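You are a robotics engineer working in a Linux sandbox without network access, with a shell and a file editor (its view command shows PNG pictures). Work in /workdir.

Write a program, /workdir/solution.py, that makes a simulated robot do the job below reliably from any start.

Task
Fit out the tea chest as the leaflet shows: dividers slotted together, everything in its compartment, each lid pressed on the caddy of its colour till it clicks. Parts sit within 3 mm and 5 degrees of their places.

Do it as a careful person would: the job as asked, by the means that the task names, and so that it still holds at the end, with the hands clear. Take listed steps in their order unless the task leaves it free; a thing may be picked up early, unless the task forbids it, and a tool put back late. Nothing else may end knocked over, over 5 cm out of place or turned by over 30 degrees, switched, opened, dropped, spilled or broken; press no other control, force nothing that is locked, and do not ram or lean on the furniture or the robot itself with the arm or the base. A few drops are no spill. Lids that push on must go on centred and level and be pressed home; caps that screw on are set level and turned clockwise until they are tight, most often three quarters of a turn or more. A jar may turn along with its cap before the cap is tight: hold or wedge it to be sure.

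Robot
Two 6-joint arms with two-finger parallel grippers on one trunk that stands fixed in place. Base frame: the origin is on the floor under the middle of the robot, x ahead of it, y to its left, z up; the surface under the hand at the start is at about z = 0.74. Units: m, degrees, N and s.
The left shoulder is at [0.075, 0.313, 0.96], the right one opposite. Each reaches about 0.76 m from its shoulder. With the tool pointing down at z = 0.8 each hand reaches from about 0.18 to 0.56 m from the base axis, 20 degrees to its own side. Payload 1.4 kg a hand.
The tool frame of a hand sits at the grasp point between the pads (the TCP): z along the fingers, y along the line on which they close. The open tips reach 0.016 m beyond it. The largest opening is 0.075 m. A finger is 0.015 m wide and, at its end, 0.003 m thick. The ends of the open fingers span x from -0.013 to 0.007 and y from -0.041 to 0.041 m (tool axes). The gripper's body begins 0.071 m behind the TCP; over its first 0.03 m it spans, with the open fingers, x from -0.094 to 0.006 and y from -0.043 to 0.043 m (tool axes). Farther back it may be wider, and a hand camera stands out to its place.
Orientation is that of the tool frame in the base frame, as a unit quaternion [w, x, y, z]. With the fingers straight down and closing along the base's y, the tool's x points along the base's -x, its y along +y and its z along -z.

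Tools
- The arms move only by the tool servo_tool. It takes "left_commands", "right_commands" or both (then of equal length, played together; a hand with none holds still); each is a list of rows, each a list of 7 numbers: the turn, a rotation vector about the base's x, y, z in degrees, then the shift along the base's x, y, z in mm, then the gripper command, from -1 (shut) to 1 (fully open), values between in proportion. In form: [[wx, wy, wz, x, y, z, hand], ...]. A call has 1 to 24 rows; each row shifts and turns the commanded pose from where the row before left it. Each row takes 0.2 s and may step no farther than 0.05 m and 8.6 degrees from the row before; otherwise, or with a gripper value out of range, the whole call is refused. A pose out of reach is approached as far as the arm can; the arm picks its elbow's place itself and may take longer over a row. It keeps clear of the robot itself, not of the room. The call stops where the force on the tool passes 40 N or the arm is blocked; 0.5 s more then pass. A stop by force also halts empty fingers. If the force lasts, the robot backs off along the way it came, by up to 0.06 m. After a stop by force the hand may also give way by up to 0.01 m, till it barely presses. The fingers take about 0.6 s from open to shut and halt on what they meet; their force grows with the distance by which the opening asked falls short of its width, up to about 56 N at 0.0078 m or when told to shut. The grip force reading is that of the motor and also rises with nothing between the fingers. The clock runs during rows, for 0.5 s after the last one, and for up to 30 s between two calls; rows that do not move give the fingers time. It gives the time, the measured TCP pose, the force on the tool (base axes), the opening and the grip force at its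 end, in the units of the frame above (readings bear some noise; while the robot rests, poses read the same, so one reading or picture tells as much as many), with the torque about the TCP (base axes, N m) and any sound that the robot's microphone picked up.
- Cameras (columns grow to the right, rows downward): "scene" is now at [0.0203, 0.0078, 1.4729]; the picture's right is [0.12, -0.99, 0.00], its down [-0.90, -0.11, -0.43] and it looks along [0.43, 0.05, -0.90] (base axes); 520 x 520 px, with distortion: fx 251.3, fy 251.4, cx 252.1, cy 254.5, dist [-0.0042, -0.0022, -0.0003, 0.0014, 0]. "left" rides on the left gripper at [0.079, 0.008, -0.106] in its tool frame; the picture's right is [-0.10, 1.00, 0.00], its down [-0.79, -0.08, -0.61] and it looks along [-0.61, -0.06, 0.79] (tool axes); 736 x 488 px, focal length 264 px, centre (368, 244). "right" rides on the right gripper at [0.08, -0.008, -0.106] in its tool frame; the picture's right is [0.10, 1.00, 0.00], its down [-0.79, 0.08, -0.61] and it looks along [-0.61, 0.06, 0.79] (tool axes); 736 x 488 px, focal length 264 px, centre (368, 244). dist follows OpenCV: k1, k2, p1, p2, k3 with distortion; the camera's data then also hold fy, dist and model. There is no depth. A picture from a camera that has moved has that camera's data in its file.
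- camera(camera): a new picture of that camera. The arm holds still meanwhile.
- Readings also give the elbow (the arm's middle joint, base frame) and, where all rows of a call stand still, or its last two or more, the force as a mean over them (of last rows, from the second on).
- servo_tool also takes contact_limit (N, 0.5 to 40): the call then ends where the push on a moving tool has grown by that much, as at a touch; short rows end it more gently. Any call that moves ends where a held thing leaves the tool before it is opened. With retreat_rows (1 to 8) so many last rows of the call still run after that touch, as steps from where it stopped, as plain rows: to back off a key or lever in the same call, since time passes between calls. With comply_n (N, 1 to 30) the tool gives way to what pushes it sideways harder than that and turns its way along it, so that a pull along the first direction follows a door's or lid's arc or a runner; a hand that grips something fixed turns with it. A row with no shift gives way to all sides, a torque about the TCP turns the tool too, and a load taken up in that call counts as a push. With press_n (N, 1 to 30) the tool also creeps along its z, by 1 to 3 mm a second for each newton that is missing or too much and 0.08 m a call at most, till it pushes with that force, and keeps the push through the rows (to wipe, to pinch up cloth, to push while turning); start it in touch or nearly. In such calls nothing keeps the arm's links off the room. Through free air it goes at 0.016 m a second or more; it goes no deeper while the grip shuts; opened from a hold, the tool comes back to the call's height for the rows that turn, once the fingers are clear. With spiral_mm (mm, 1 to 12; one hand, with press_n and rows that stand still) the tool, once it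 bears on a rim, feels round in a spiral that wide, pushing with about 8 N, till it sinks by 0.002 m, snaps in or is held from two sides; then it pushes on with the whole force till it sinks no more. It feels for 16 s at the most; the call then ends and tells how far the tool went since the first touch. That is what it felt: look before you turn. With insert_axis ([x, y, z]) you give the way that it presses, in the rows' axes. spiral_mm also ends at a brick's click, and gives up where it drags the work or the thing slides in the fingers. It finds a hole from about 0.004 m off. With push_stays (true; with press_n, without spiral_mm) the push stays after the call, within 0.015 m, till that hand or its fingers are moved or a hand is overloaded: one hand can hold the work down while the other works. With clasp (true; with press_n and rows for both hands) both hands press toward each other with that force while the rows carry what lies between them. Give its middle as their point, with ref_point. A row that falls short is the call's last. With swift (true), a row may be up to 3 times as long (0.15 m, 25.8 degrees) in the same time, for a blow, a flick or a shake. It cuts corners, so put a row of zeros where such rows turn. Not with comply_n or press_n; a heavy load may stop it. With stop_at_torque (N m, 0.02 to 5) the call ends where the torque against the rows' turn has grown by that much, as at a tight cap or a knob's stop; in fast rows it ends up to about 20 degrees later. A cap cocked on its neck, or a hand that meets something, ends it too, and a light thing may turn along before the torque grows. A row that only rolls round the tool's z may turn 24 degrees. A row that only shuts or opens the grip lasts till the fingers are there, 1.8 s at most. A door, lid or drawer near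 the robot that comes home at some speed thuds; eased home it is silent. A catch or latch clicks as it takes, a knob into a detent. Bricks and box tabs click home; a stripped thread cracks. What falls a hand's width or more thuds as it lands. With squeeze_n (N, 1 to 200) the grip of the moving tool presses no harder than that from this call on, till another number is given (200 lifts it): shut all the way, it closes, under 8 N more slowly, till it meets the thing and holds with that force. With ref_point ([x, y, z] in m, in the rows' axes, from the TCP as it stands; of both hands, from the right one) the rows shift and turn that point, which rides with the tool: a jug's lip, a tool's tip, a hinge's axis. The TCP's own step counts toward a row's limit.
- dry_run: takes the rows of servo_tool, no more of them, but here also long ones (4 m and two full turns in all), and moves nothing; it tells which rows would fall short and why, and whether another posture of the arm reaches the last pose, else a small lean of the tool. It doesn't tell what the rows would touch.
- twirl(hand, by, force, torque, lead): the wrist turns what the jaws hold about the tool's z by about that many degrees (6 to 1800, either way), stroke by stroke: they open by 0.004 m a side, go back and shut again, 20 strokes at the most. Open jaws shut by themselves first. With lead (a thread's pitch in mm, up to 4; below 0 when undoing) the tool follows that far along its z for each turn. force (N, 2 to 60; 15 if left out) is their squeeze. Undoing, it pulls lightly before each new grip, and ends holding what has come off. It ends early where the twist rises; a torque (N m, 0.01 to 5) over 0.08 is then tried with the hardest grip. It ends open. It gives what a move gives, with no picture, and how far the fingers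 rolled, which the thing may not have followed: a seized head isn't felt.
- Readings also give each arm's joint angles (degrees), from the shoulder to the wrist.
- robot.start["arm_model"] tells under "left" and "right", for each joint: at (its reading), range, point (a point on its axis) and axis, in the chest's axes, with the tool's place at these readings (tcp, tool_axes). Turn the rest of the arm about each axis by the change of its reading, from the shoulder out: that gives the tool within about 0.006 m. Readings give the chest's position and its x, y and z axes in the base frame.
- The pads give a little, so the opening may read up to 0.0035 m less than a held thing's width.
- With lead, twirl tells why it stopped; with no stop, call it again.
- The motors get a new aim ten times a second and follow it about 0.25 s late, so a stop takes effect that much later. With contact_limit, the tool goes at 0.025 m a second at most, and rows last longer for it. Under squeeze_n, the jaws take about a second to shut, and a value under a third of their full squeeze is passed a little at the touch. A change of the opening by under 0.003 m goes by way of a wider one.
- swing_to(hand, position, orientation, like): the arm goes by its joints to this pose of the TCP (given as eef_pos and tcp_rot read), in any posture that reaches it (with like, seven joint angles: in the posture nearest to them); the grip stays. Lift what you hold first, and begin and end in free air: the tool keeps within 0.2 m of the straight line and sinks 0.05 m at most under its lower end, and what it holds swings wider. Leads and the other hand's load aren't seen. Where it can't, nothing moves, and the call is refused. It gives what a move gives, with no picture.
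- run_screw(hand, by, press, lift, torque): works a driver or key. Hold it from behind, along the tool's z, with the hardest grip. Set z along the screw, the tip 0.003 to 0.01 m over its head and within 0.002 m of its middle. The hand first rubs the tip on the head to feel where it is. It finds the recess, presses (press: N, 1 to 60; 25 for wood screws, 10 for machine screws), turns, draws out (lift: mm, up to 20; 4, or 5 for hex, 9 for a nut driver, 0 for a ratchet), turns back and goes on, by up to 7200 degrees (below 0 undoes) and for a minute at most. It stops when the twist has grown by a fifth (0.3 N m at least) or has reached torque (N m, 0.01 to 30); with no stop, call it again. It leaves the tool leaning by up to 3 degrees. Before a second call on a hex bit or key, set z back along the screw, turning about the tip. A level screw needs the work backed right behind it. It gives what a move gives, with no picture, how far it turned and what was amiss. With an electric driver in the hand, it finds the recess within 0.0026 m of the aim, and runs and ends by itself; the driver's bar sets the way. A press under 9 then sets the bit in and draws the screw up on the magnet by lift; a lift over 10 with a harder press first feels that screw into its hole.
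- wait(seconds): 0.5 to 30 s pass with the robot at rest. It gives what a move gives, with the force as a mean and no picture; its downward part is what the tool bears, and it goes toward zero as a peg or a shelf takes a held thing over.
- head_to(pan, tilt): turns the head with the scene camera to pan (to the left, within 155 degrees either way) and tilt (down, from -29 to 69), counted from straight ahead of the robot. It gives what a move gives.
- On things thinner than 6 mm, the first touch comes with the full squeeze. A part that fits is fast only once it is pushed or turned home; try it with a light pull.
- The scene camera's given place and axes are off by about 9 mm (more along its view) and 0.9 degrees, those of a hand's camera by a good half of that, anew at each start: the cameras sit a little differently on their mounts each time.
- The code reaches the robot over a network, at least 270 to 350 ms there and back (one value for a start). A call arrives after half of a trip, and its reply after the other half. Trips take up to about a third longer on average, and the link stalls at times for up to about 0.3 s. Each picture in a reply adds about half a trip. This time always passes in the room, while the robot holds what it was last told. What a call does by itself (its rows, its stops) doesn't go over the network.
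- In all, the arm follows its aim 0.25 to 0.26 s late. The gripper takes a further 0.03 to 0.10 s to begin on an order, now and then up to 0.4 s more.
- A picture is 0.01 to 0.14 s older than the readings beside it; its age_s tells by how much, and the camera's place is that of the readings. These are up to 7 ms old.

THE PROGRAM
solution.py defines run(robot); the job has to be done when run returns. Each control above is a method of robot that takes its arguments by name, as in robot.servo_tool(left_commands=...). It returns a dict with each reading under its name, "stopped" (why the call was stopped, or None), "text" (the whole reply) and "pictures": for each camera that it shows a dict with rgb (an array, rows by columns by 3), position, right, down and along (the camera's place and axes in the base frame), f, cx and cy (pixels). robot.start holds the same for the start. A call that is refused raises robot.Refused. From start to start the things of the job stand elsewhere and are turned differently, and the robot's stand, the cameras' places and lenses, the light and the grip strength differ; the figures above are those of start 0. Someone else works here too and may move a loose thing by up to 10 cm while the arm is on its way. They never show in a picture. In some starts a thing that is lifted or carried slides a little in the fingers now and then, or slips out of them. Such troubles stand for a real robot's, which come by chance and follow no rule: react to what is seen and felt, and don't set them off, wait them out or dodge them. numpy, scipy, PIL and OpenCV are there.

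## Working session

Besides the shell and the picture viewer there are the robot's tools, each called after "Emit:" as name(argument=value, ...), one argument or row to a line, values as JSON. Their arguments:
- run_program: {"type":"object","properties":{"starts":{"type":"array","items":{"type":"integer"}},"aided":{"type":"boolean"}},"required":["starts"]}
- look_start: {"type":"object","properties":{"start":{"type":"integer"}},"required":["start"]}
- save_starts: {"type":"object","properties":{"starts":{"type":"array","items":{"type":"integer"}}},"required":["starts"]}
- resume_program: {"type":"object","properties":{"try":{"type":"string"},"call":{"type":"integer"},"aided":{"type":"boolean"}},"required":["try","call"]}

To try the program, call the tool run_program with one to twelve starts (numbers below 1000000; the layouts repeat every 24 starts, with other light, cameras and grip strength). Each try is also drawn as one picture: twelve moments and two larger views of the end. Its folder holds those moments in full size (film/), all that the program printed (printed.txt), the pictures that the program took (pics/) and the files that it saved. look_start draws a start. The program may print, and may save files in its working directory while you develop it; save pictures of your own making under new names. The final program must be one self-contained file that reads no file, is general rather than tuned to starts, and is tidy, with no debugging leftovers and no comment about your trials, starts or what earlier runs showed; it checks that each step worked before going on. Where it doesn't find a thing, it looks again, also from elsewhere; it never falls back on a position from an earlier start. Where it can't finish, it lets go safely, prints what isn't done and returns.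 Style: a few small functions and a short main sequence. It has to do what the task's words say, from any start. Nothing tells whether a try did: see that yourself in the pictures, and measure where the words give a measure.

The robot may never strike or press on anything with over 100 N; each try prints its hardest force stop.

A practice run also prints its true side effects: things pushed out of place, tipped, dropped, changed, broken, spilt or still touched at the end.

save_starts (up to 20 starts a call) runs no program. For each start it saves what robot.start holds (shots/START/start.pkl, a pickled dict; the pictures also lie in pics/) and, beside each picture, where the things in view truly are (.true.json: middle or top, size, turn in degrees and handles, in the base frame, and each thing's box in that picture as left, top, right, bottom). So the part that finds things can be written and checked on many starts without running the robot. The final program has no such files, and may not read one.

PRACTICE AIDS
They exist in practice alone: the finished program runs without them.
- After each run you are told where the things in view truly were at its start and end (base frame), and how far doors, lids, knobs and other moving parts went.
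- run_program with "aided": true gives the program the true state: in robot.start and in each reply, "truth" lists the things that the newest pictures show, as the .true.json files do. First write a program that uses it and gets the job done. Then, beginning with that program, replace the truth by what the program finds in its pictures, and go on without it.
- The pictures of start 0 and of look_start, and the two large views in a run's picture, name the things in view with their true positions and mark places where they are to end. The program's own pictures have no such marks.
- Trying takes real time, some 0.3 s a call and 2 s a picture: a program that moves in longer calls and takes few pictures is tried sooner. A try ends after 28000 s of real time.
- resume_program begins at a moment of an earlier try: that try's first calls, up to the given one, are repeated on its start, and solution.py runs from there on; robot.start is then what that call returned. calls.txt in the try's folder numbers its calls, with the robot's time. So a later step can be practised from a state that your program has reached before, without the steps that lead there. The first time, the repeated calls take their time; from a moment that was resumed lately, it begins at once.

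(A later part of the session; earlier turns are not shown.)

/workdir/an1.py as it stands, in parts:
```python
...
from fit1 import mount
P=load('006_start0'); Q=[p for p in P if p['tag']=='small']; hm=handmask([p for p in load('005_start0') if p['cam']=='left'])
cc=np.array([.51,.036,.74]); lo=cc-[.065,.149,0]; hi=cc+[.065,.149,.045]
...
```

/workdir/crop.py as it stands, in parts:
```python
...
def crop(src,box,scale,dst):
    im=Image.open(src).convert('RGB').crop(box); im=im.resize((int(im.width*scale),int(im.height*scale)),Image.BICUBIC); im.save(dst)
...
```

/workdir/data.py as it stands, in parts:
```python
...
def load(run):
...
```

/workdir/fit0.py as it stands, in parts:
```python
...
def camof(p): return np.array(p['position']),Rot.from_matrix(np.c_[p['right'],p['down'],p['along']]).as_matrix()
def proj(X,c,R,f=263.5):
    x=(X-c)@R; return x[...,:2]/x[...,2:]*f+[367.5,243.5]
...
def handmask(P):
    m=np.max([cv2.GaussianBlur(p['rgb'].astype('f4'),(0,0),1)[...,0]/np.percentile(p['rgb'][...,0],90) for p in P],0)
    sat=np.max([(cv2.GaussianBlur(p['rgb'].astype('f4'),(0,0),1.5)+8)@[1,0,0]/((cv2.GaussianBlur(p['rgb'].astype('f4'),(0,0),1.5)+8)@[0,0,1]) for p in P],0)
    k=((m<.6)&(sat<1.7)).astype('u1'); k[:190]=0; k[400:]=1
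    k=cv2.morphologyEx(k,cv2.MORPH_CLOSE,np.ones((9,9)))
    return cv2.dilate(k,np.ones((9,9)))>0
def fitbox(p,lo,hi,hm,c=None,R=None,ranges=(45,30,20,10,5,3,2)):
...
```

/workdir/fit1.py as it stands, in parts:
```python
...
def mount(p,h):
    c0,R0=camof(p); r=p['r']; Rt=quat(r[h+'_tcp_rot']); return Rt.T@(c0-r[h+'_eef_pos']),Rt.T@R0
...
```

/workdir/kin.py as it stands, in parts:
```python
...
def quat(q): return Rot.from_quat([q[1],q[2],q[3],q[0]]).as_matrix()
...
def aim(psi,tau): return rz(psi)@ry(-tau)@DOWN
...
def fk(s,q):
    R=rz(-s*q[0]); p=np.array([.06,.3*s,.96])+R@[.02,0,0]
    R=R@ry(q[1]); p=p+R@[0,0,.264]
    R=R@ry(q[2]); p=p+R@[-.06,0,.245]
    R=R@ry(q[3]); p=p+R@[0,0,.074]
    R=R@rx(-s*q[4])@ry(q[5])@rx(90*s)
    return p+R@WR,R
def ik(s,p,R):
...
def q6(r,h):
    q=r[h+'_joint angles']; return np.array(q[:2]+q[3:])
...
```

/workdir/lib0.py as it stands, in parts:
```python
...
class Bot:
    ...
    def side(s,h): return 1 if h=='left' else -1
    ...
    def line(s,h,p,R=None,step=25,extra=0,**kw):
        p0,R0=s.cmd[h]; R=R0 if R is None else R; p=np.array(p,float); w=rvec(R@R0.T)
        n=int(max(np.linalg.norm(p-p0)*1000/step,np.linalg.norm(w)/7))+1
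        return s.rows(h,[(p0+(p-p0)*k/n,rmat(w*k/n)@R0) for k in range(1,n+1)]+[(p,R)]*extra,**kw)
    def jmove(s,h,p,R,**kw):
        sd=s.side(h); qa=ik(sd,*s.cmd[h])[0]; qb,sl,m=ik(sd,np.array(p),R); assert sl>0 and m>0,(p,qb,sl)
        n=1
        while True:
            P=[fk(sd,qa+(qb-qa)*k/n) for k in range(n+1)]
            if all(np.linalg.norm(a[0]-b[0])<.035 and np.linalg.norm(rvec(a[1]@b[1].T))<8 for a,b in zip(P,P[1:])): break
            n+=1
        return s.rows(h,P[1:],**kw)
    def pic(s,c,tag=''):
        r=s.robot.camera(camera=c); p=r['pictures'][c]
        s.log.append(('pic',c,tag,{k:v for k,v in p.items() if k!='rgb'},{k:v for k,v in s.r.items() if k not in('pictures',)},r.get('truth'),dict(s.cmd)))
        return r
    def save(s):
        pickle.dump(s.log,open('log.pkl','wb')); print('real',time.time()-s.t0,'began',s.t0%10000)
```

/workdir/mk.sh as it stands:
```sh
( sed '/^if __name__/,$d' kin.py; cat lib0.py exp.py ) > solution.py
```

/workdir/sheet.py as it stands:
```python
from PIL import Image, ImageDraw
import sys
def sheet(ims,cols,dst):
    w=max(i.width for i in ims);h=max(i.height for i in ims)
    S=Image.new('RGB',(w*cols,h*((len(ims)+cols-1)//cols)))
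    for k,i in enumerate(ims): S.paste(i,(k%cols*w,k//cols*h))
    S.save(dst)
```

```bash
cd /workdir; cat > an2.py <<'E'
from fit0 import *
from fit1 import mount
P=load('006_start0'); Q=[p for p in P if p['tag']=='small']
M=[mount(p,'left') for p in P if p['cam']=='left']; mp=np.mean([m[0] for m in M],0); mR=Rot.from_matrix([m[1] for m in M]).mean().as_matrix()
q0=None
for p in Q[:26]:
    c0,R0=camof(p); q=ik(1,c0-R0@mR.T@mp,R0@mR.T)[0]; qc=ik(1,*p['cmd']['left'])[0]
    qr=ik(1,np.array(p['r']['left_eef_pos']),quat(p['r']['left_tcp_rot']))[0]
    if q0 is None: q0=qc
    print(np.round(qc-q0,2),np.round(qr-qc,2),np.round(q-qc,2))
for s in (0,2,5,20):
  log=pickle.load(open(f'runs/005_start{s}/log.pkl','rb'))
  for h,sd in(('left',1),('right',-1)):
    mv=[e for e in log if e[0]=='move' and e[1]==h]; qc=np.array([ik(sd,e[2],e[3])[0] for e in mv]); qm=np.array([q6(e[4],h) for e in mv])
    e=(qm-qc)[1:]; d=np.sign(np.diff(qc,axis=0)); 
    f=np.array([np.polyfit(d[:,j],e[:,j],1) for j in range(6)])
    print(s,h,'lag',np.round(f[:,0],2),'bias',np.round(f[:,1],2),'sd',np.round((e-d*f[:,0]-f[:,1]).std(0),2))
E
python3 an2.py
```

```text
[0. 0. 0. 0. 0. 0.] [-0.11 -0.23 -0.24  0.11  0.18 -0.01] [-0.06 -0.34 -0.17  0.05  0.19  0.01]
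[-0.05  0.21 -0.36  0.16 -0.02 -0.05] [-0.01 -0.56  0.27 -0.19  0.23  0.08] [-0.02 -0.55  0.2  -0.1   0.2   0.05]
[-0.11  0.42 -0.73  0.31 -0.04 -0.1 ] [ 0.23 -0.42  0.41 -0.23  0.37  0.18] [ 0.06 -0.44  0.38 -0.25  0.24  0.12]
[-0.16  0.63 -1.1   0.47 -0.05 -0.15] [ 0.11 -0.43  0.42 -0.48  0.27  0.19] [ 0.12 -0.37  0.24 -0.33  0.27  0.2 ]
[-0.22  0.85 -1.47  0.63 -0.07 -0.2 ] [ 0.2  -0.39  0.39 -0.49  0.3   0.27] [ 0.16 -0.42  0.39 -0.48  0.28  0.21]
[-0.27  1.06 -1.84  0.8  -0.09 -0.25] [ 0.08 -0.53  0.56 -0.62  0.28  0.17] [ 0.12 -0.52  0.53 -0.55  0.27  0.22]
[-0.22  0.85 -1.47  0.63 -0.07 -0.2 ] [ 0.14 -0.34  0.24 -0.5   0.3   0.22] [ 0.11 -0.29  0.16 -0.4   0.26  0.18]
[-0.16  0.63 -1.1   0.47 -0.05 -0.15] [ 0.05 -0.13  0.08 -0.32  0.23  0.14] [ 0.03 -0.08 -0.06 -0.2   0.24  0.12]
[-0.11  0.42 -0.73  0.31 -0.04 -0.1 ] [-0.01  0.08 -0.26 -0.19  0.21  0.08] [-0.03  0.1  -0.38 -0.05  0.22  0.06]
[-0.05  0.21 -0.36  0.16 -0.02 -0.05] [ 0.08  0.22 -0.26  0.03  0.28  0.04] [ 0.01  0.23 -0.25  0.05  0.21  0.03]
[0. 0. 0. 0. 0. 0.] [-0.14  0.5  -0.55  0.27  0.22  0.08] [-0.01  0.52 -0.37  0.11  0.2  -0.  ]
[ 0.27 -1.04  1.79 -0.77  0.09  0.26] [-0.13  0.6  -0.16  0.13  0.13 -0.13] [-0.15  0.66 -0.26  0.25  0.11 -0.19]
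[0. 0. 0. 0. 0. 0.] [ 0.03 -0.34  0.41 -0.43  0.21  0.01] [ 0.02 -0.25  0.37 -0.4   0.17  0.02]
[-0.11 -0.1   0.17 -0.07 -0.04 -0.1 ] [ 0.12 -0.22  0.23 -0.38  0.24  0.1 ] [ 0.08 -0.19  0.17 -0.32  0.21  0.12]
[-0.22 -0.2   0.35 -0.13 -0.07 -0.21] [ 0.12 -0.14  0.11 -0.35  0.26  0.21] [ 0.11 -0.13  0.05 -0.26  0.26  0.19]
[-0.33 -0.3   0.52 -0.2  -0.11 -0.31] [ 0.11 -0.02 -0.17 -0.18  0.23  0.08] [ 0.12 -0.02 -0.14 -0.19  0.28  0.15]
[-0.44 -0.4   0.69 -0.27 -0.15 -0.42] [ 0.35  0.08 -0.26 -0.07  0.41  0.29] [ 0.15  0.15 -0.21 -0.16  0.31  0.16]
[-0.56 -0.5   0.86 -0.33 -0.19 -0.52] [ 0.19  0.32 -0.55  0.1   0.34  0.14] [ 0.21  0.25 -0.39 -0.09  0.35  0.21]
[-0.44 -0.4   0.69 -0.27 -0.15 -0.42] [ 0.13  0.17 -0.35  0.05  0.32  0.09] [ 0.14  0.14 -0.18 -0.17  0.31  0.12]
[-0.33 -0.3   0.52 -0.2  -0.11 -0.31] [ 0.04  0.08 -0.14 -0.06  0.28 -0.  ] [ 0.05  0.03  0.01 -0.23  0.28  0.01]
[-0.22 -0.2   0.35 -0.13 -0.07 -0.21] [ 0.14  0.03 -0.01 -0.14  0.3  -0.01] [ 0.03 -0.05  0.16 -0.3   0.24 -0.08]
[-0.11 -0.1   0.17 -0.07 -0.04 -0.1 ] [ 0.03 -0.11  0.16 -0.17  0.27 -0.11] [-0.   -0.2   0.37 -0.33  0.23 -0.16]
[0. 0. 0. 0. 0. 0.] [-0.1  -0.23  0.24 -0.25  0.13 -0.22] [-0.08 -0.26  0.32 -0.33  0.19 -0.25]
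[ 0.55  0.51 -0.89  0.35  0.19  0.52] [-0.08 -0.31  0.22 -0.41  0.07 -0.11] [-0.09 -0.36  0.33 -0.53  0.01 -0.2 ]
[0. 0. 0. 0. 0. 0.] [ 0.11  0.05 -0.02 -0.2   0.09  0.1 ] [ 0.19  0.05  0.06 -0.21  0.18  0.18]
[ 0.   -0.07 -0.12  0.19  0.    0.  ] [ 0.17  0.21  0.   -0.24  0.2   0.14] [ 0.18  0.12  0.15 -0.36  0.18  0.17]
0 left lag [-0.15 -0.47 -0.51 -0.24 -0.25 -0.14] bias [-0.03 -0.19  0.53 -0.36 -0.04  0.09] sd [0.2  0.29 0.5  0.4  0.16 0.26]
0 right lag [-0.1  -0.25 -0.08 -0.2  -0.14 -0.21] bias [-0.13  0.21 -0.26  0.08 -0.02 -0.03] sd [0.12 0.28 0.49 0.34 0.1  0.12]
2 left lag [-0.12 -0.45 -0.36 -0.27 -0.21 -0.23] bias [-0.1  -0.11  0.31 -0.12 -0.08 -0.02] sd [0.2  0.26 0.43 0.4  0.16 0.18]
2 right lag [-0.08 -0.26 -0.18 -0.31 -0.35 -0.12] bias [-0.03  0.04  0.03  0.02 -0.02 -0.18] sd [0.16 0.32 0.39 0.3  0.14 0.18]
5 left lag [-0.15 -0.49 -0.51 -0.13 -0.19 -0.11] bias [ 0.02 -0.17  0.56 -0.35 -0.07  0.06] sd [0.17 0.42 0.82 0.68 0.14 0.17]
5 right lag [-0.09 -0.32 -0.13 -0.02 -0.28 -0.23] bias [ 0.05 -0.11  0.25 -0.09  0.02 -0.05] sd [0.16 0.26 0.49 0.37 0.15 0.21]
20 left lag [-0.21 -0.37 -0.2  -0.4  -0.27 -0.16] bias [-0.03  0.04 -0.06  0.03 -0.01  0.01] sd [0.19 0.33 0.54 0.22 0.16 0.23]
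20 right lag [-0.2  -0.24  0.05 -0.18 -0.22 -0.23] bias [-0.01 -0.07  0.16 -0.03  0.09 -0.02] sd [0.26 0.29 0.7  0.58 0.21 0.29]
```

```bash
cd /workdir; cat > rect.py <<'E'
from fit0 import *
P=load('006_start0'); Q=[p for p in P if p['tag'] in('small','push')]; hm=handmask([p for p in load('005_start0') if p['cam']=='left'])
cc=np.array([.51,.036,.74]); lo=cc-[.065,.149,0]; hi=cc+[.065,.149,.045]
def rect(p,c,R,o,a,b,ra,rb,s=5):
    A,B=np.meshgrid(np.arange(ra[0],ra[1],1/s),np.arange(rb[0],rb[1],1/s))
    X=cc+(np.array(o)+A[...,None]*a+B[...,None]*b)/1000; u=proj(X,c,R).astype('f4')
    im=cv2.remap(((p['rgb']/255.)**.6*255).astype('u1'),u[...,0],u[...,1],cv2.INTER_CUBIC)
    for t in range(-150,151,10):
        if ra[0]<t<ra[1]: x=int((t-ra[0])*s); cv2.line(im,(x,0),(x,8),(0,255,255)); cv2.putText(im,str(t),(x-10,20),0,.35,(0,255,255))
        if rb[0]<t<rb[1]: y=int((t-rb[0])*s); cv2.line(im,(0,y),(8,y),(0,255,255)); cv2.putText(im,str(t),(10,y+4),0,.35,(0,255,255))
    return im
ims=[]
p=Q[0]; c,R=fitbox(p,lo,hi,hm)[:2]
ims.append(rect(p,c,R,[0,0,45],[0,1,0],[1,0,0],(-155,155),(-70,70)))
p=Q[-4]; c,R=fitbox(p,lo,hi,hm)[:2]
ims.append(rect(p,c,R,[54,0,0],[0,1,0],[0,0,1],(-155,155),(-5,55)))
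ims.append(rect(p,c,R,[-65,0,0],[0,1,0],[0,0,1],(-155,155),(-5,55)))
cv2.imwrite('v/a.png',np.vstack(ims)[...,::-1])
E
python3 rect.py
```

```text
(no output)
```

View /workdir/v/a.png

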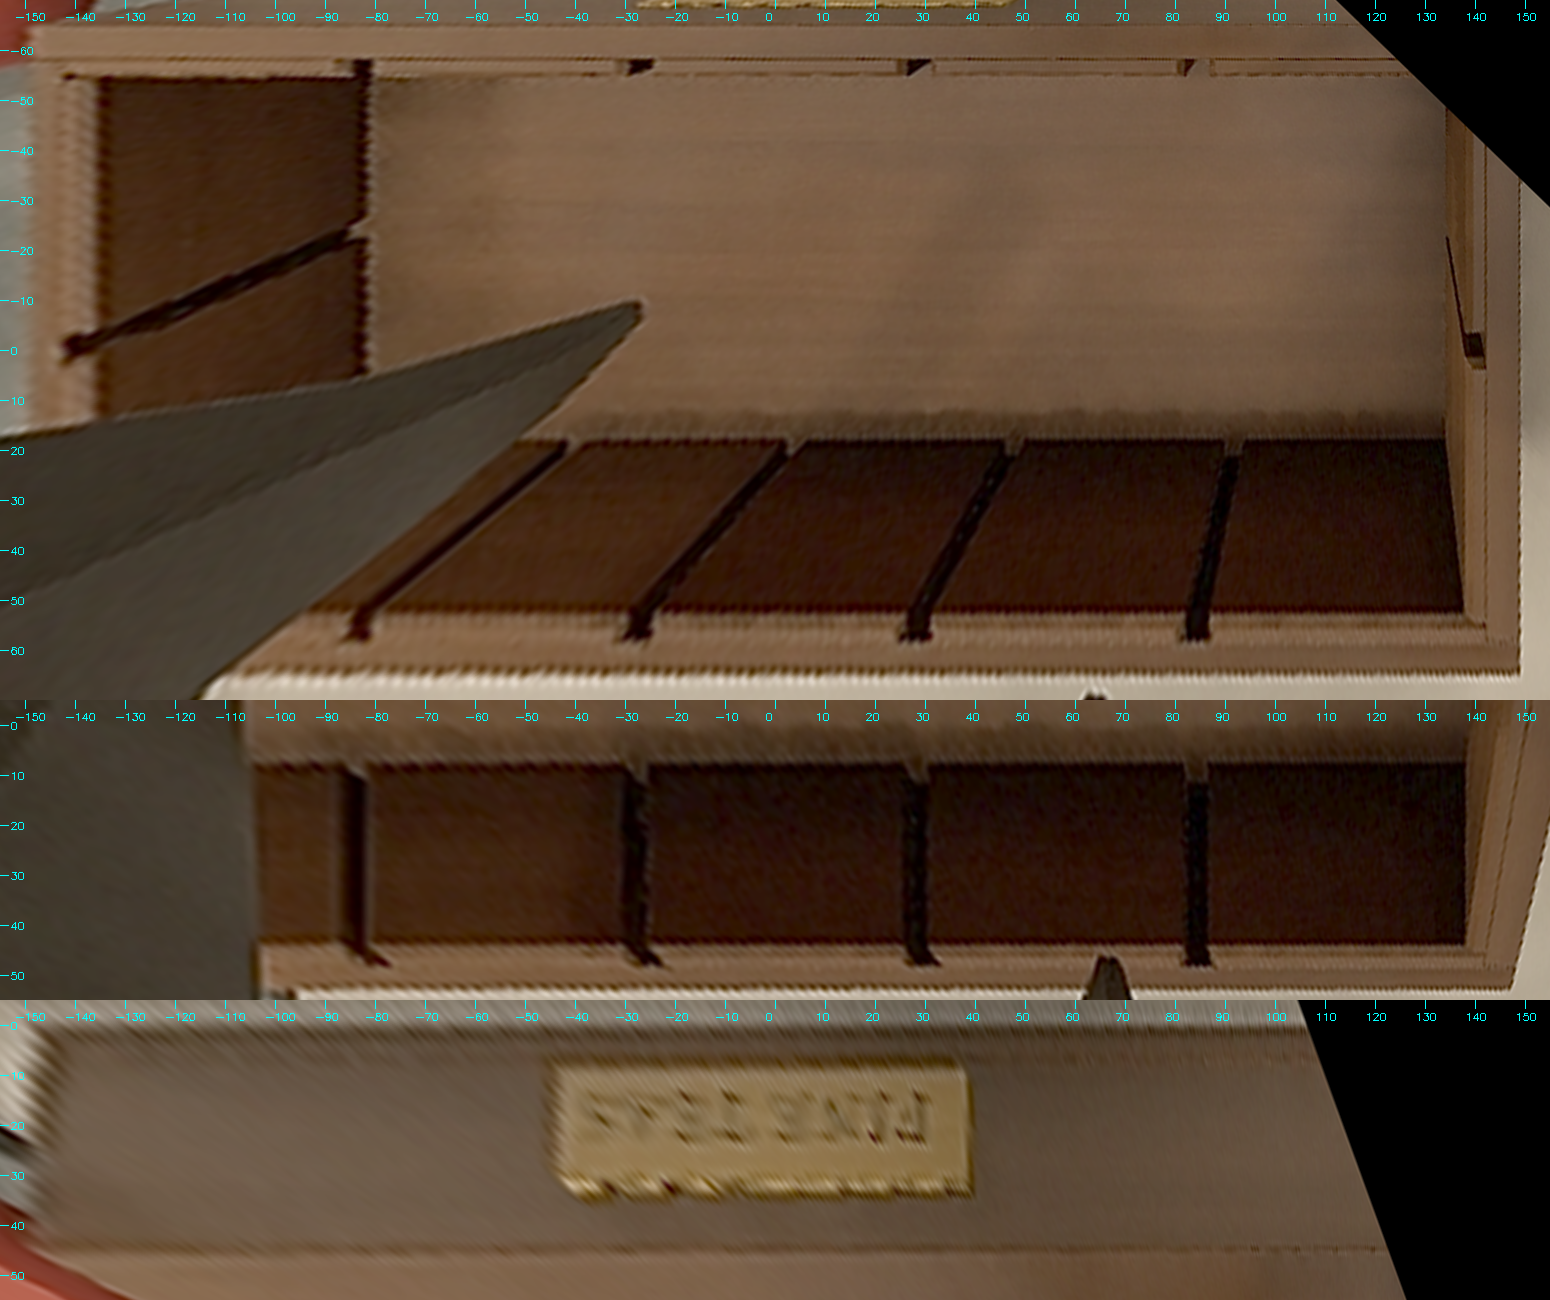

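```bash
cd /workdir; cat > exp.py <<'E'
def run(robot):
    b=Bot(robot)
    import sys; out=sys.stdout; sys.stdout=open('out.txt','w')
    c=np.array([.51,.036,.785])
    def park(h):
        s=b.side(h); b.jmove(h,*fk(s,np.array([-15,-15,115,70,90,-15.])),verbose=False)
    def grab(h,p,R,look=True):
        p=np.array(p); b.jmove(h,p+[0,0,.09]-R[:,2]*.03,R,g=1); b.line(h,p-R[:,2]*.035); b.pic(h,'near'); b.line(h,p,step=12); b.pic(h,'at')
        b.line(h,p,g=-1,extra=3); print(b.r['text'][:10]); b.pic(h,'grip'); b.line(h,p+[0,0,.06]); b.pic(h,'held'); b.line(h,p+[0,0,.004],step=10); b.line(h,b.cmd[h][0],g=1,extra=2); b.line(h,p+[0,0,.09]-R[:,2]*.03)
    try:
        h='right'
        grab(h,[.528,-.239,.803],aim(5,20))
        grab(h,[.448,-.197,.762],aim(15,10))
        b.jmove(h,[.58,-.06,.9],aim(25,45)); b.pic(h,'leaf')
        b.jmove(h,[.66,-.05,.86],aim(22,50)); b.pic(h,'leaf')
        park(h)
        h='left'
        b.jmove(h,[.64,.10,.88],aim(-15,45)); b.pic(h,'leaf')
        grab(h,[.704,.258,.795],aim(0,45))
        grab(h,[.585,.536,.795],aim(22,28))
        grab(h,[.528,.323,.803],aim(35,15))
        b.jmove(h,c+[-.04,.1,.09],aim(0,22),g=-1)
        b.line(h,c+[-.04,.1,-.006]); b.pic(h,'push')
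        b.line(h,c+[-.085,.1,-.006],step=3,contact_limit=25); b.pic(h,'push'); print(b.r['text'])
        b.line(h,b.cmd[h][0]+[.02,0,0]); b.line(h,b.cmd[h][0]+[0,0,.08]); park(h); b.pic('scene')
    finally: b.save(); sys.stdout.flush(); sys.stdout=out
E
sh mk.sh
```

```text
(no output)
```

Emit:
run_program(
  starts=[0],
  aided=true,
)

```text
start 0: the program ran to its end; ended at 112 s after 76 calls; force stops 0; side effects: none; picture: runs/007_start0/film.png
truly, at the start (base frame, m): long divider middle [0.488, 0.246, 0.767], turned 0.0 degrees; short divider middle [0.408, 0.288, 0.767], turned 0.0 degrees; short divider middle [0.408, 0.338, 0.767], turned 0.0 degrees; short divider middle [0.408, 0.388, 0.767], turned 0.0 degrees; short divider middle [0.408, 0.438, 0.767], turned 0.0 degrees; green tea caddy middle [0.598, -0.463, 0.77], turned -98.0 degrees; yellow tea caddy middle [0.489, -0.365, 0.778], turned -10.0 degrees; red tea caddy middle [0.619, -0.389, 0.778], turned -2.0 degrees; blue tea caddy middle [0.776, -0.388, 0.77], turned -66.0 degrees; purple tea caddy middle [0.528, -0.239, 0.778], turned -90.0 degrees; honey jar middle [0.736, 0.432, 0.769], turned -40.0 degrees; creamer jar middle [0.404, 0.542, 0.769], turned -80.0 degrees; pink sugar carton middle [0.528, 0.323, 0.777], turned -145.0 degrees; creamer jar middle [0.704, 0.258, 0.769], turned -47.0 degrees; honey jar middle [0.585, 0.536, 0.769], turned 177.0 degrees; green caddy lid middle [0.352, -0.421, 0.753], turned -90.0 degrees
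truly, at the end (base frame, m): long divider middle [0.488, 0.246, 0.767], turned 0.0 degrees; short divider middle [0.408, 0.288, 0.767], turned 0.0 degrees; short divider middle [0.408, 0.338, 0.767], turned 0.0 degrees; short divider middle [0.408, 0.388, 0.767], turned 0.0 degrees; short divider middle [0.408, 0.438, 0.767], turned 0.0 degrees; green tea caddy middle [0.598, -0.463, 0.77], turned -98.0 degrees; yellow tea caddy middle [0.489, -0.365, 0.778], turned -10.0 degrees; red tea caddy middle [0.619, -0.389, 0.778], turned -2.0 degrees; blue tea caddy middle [0.776, -0.388, 0.77], turned -66.0 degrees; purple tea caddy middle [0.533, -0.246, 0.778], turned -87.0 degrees; honey jar middle [0.736, 0.432, 0.769], turned -40.0 degrees; creamer jar middle [0.404, 0.542, 0.769], turned -80.0 degrees; pink sugar carton middle [0.526, 0.324, 0.777], turned -146.0 degrees; creamer jar middle [0.7, 0.258, 0.769], turned -47.0 degrees; honey jar middle [0.58, 0.534, 0.769], turned 177.0 degrees; green caddy lid middle [0.352, -0.421, 0.753], turned -90.0 degrees
```

```bash
cd /workdir; grep -B2 -A1 '^clock: [0-9.]*$' runs/007_start0/out.txt | grep '^left t\|^right t' | cut -c1-150; grep -i 'stop\|touch' runs/007_start0/out.txt | cut -c1-400; python3 -c "
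from sheet import *; from data import *
P=load('007_start0')
def g(a): return Image.fromarray(((a/255.)**.7*255).astype('u1'))
L=[p for p in P if p['tag']=='leaf']
sheet([g(p['rgb'][::-1,::-1]) for p in L]+[g(P[-2]['rgb'])],2,'v/a.png')
L=[p for p in P if p['tag'] in('near','held')]
sheet([g(p['rgb'][130:380,240:500]).resize((520,500),Image.BICUBIC) for p in L[:8]+L[9:]],3,'v/b.png')"
```

```text
right t6.7 p [ 525.8 -239.   804.9] err [-2.2  0.   1.9] [-0.   0.1  0.4] F [-9.2, -2.2, 1.5] w 0.075 0.0 None 
right t9.1 p [ 527.  -238.9  804.7] err [-1.   0.1  1.7] [ 0.1 -0.1 -0.1] F [-1.4, -1.3, -1.1] w 0.0446 55.8 None 
right t11.0 p [ 524.6 -238.1  857.3] err [-3.4  0.9 -5.7] [-0.1  0.5 -0. ] F [7.6, 0.2, -1.7] w 0.0446 55.8 None 
right t21.9 p [ 445.8 -198.2  767.5] err [-2.2 -1.2  5.5] [-0.3  0.  -0.3] F [-5.7, -1.9, 3.2] w 0.0748 0.1 None 
right t24.2 p [ 445.9 -197.7  767.7] err [-2.1 -0.7  5.7] [-0.2  0.5 -0.2] F [-2.7, -1.3, 2.7] w 0.0475 56.3 None 
right t26.1 p [ 444.8 -198.5  818.3] err [-3.2 -1.5 -3.7] [-0.3  0.7 -0.2] F [-1.2, 0.0, -3.5] w 0.0475 56.2 None 
left t52.3 p [703.8 257.7 799.4] err [-0.2 -0.3  4.4] [ 0.  -0.5  0.3] F [-9.0, -0.3, 0.9] w 0.0753 0.2 None 
left t54.9 p [704.3 257.6 799.4] err [ 0.3 -0.4  4.4] [ 0.  -0.3  0. ] F [-3.9, 0.3, 0.7] w 0.0397 56.2 None 
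left t56.8 p [697.4 258.9 843.4] err [ -6.6   0.9 -11.6] [0.1 1.6 0. ] F [7.5, -0.5, -2.2] w 0.0397 55.9 None 
left t69.0 p [586.1 535.1 799.5] err [ 1.1 -0.9  4.5] [ 0.3 -0.   0.1] F [3.8, 2.4, 0.2] w 0.0747 0.1 None 
left t71.5 p [586.  536.1 797.7] err [1.  0.1 2.7] [ 0.2 -0.1  0.1] F [1.9, 0.3, 0.0] w 0.0408 56.1 None 
left t73.5 p [582.5 534.7 843.5] err [ -2.5  -1.3 -11.5] [-0.6  1.5  0.2] F [-10.2, -5.3, -3.0] w 0.0408 56.1 None 
left t85.6 p [526.9 320.9 804.8] err [-1.1 -2.1  1.8] [-0.2  0.1  0.2] F [-5.3, -1.3, 1.3] w 0.0747 0.0 None 
left t88.2 p [527.  321.4 805. ] err [-1.  -1.6  2. ] [-0.2  0.1  0.1] F [-2.7, -0.3, 0.9] w 0.0465 55.9 None 
left t90.1 p [526.6 322.2 857.3] err [-1.4 -0.8 -5.7] [-0.2  0.8  0.1] F [-0.8, -1.2, -2.8] w 0.0465 56.5 None 
left t99.9 p [470.5 135.5 781.9] err [ 0.5 -0.5  2.9] [-0.2 -0.   0.1] F [-0.1, -0.4, 2.0] w 0.0001 42.6 None 
left t104.5 p [436.8 133.2 784.4] err [11.8 -2.8  5.4] [-0.7 -2.5  0.3] F [3.9, -1.4, 1.1] w 0.0001 42.2 None 
```

View /workdir/v/a.png

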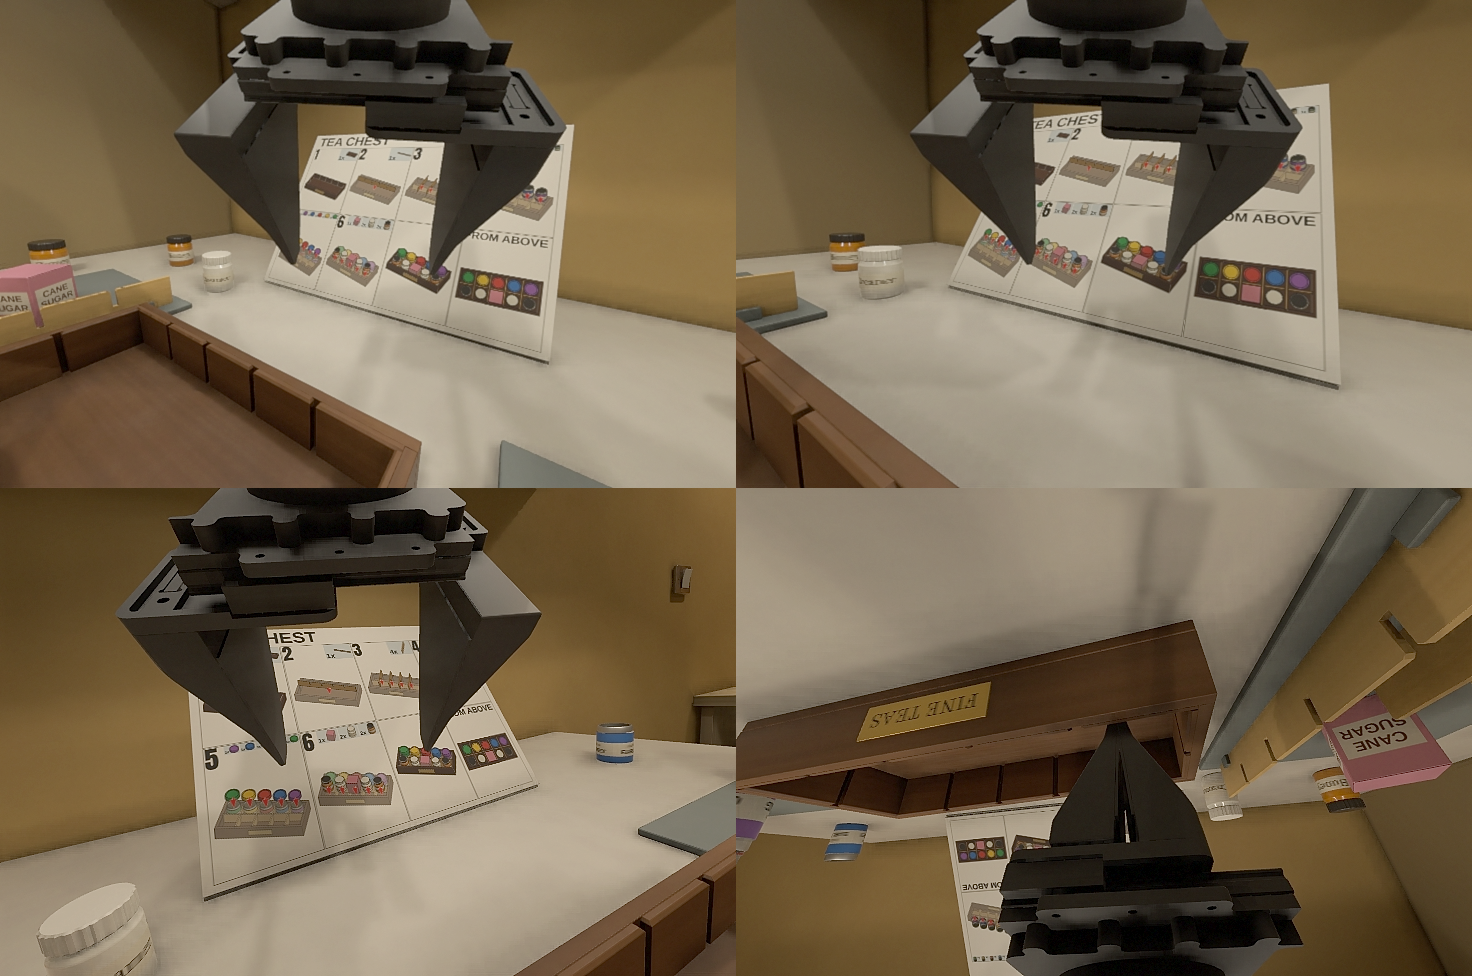

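View /workdir/v/b.png

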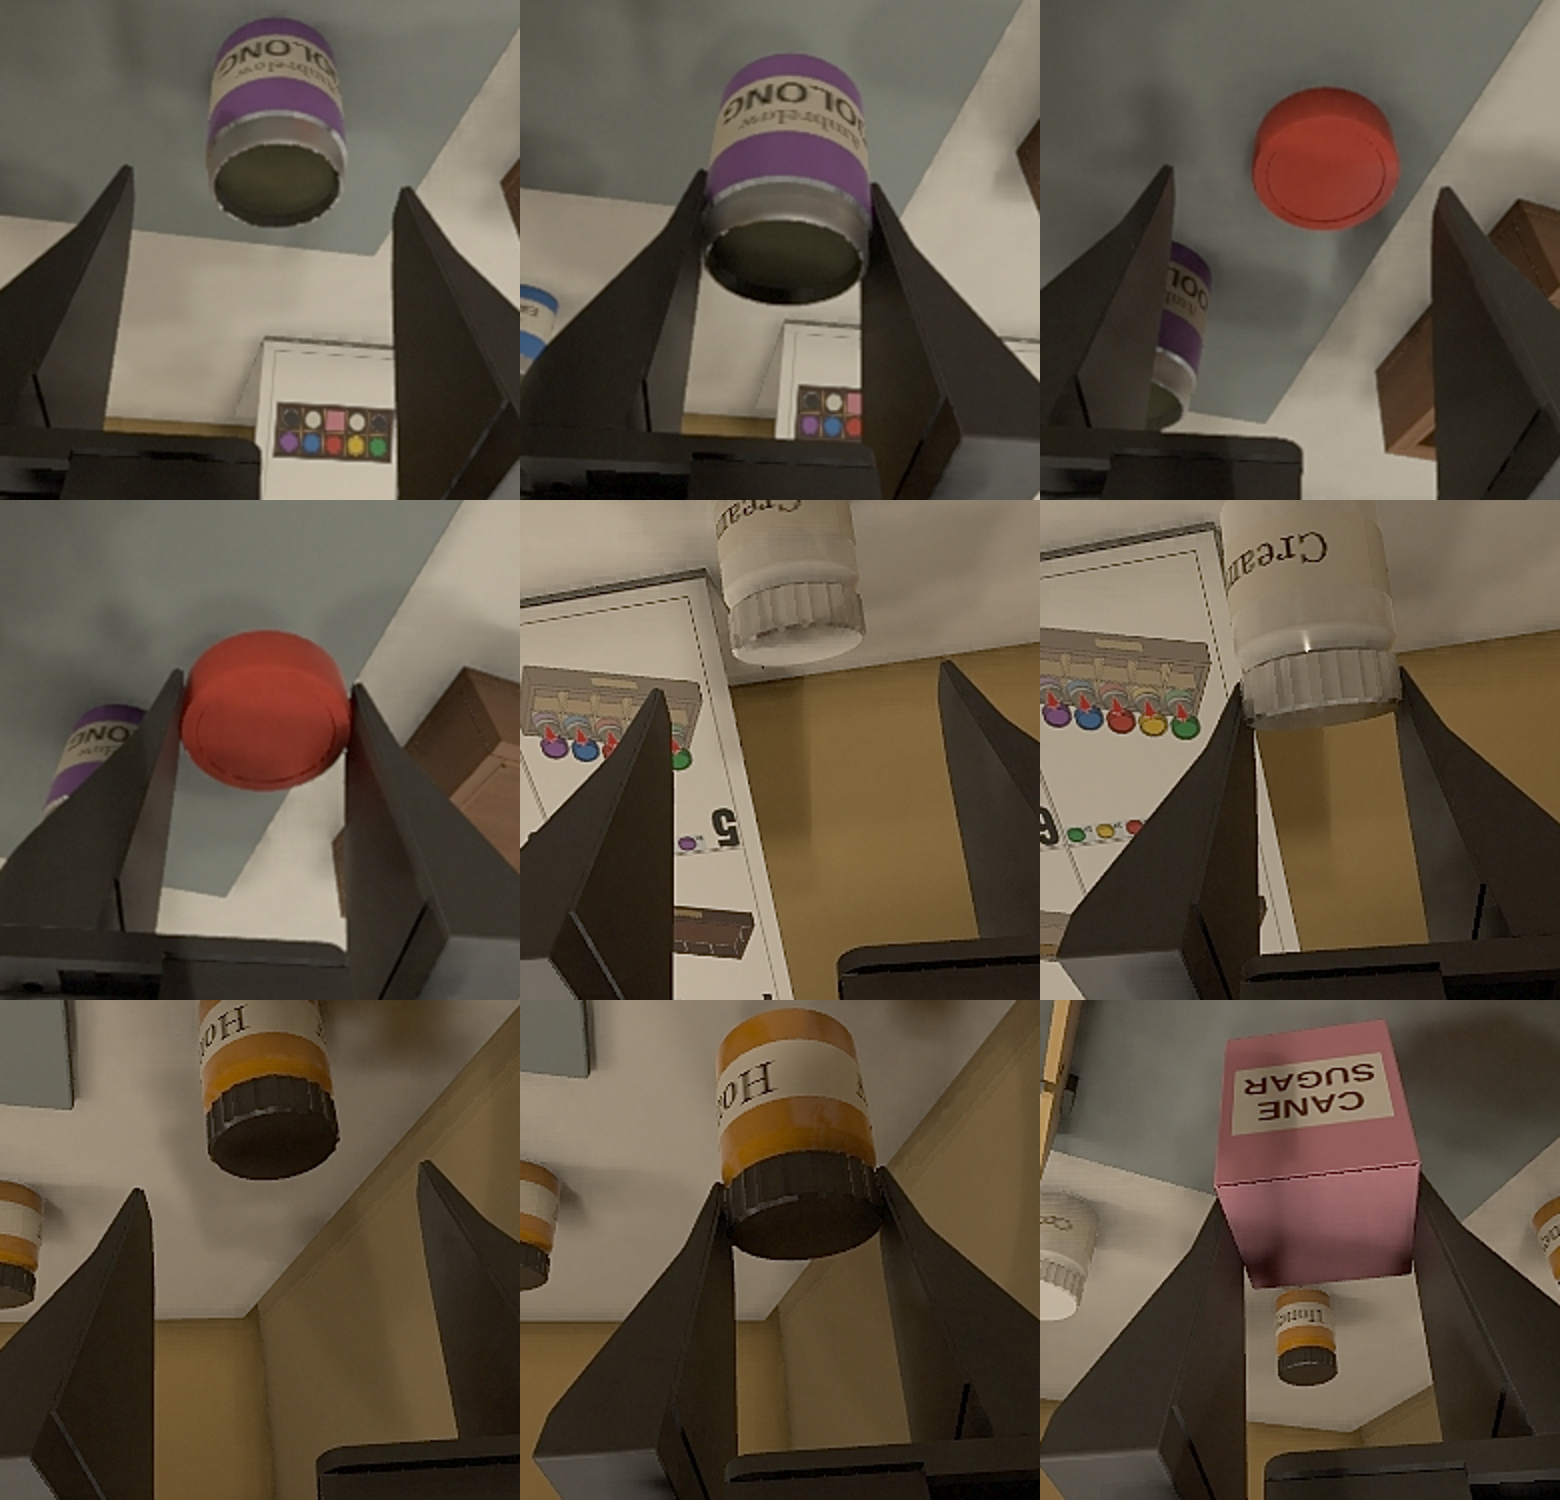

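```bash
cd /workdir; python3 -c "
from sheet import *; from data import *
P=load('007_start0')
a=Image.open('runs/007_start0/pics/000_scene.png').crop((180,170,340,250)).resize((800,400),Image.BICUBIC)
b=Image.fromarray(P[-1]['rgb']).crop((180,170,340,250)).resize((800,400),Image.BICUBIC)
def g(a): return Image.fromarray(((a/255.)**.7*255).astype('u1'))
L=[p for p in P if p['tag']=='leaf']; H=[p for p in P if p['tag']=='held']
c=g(L[2]['rgb'][::-1,::-1]).crop((580,225,660,285)).resize((400,300),Image.BICUBIC)
d=g(L[1]['rgb'][::-1,::-1]).crop((85,225,185,305)).resize((500,400),Image.BICUBIC)
e=g(L[1]['rgb'][::-1,::-1]).crop((350,220,600,345)).resize((800,400),Image.BICUBIC)
S=Image.new('RGB',(1700,800)); S.paste(a,(0,0));S.paste(b,(800,0));S.paste(c,(0,400));S.paste(d,(400,400));S.paste(e,(900,400));S.save('v/a.png')
"
```

```text
(no output)
```

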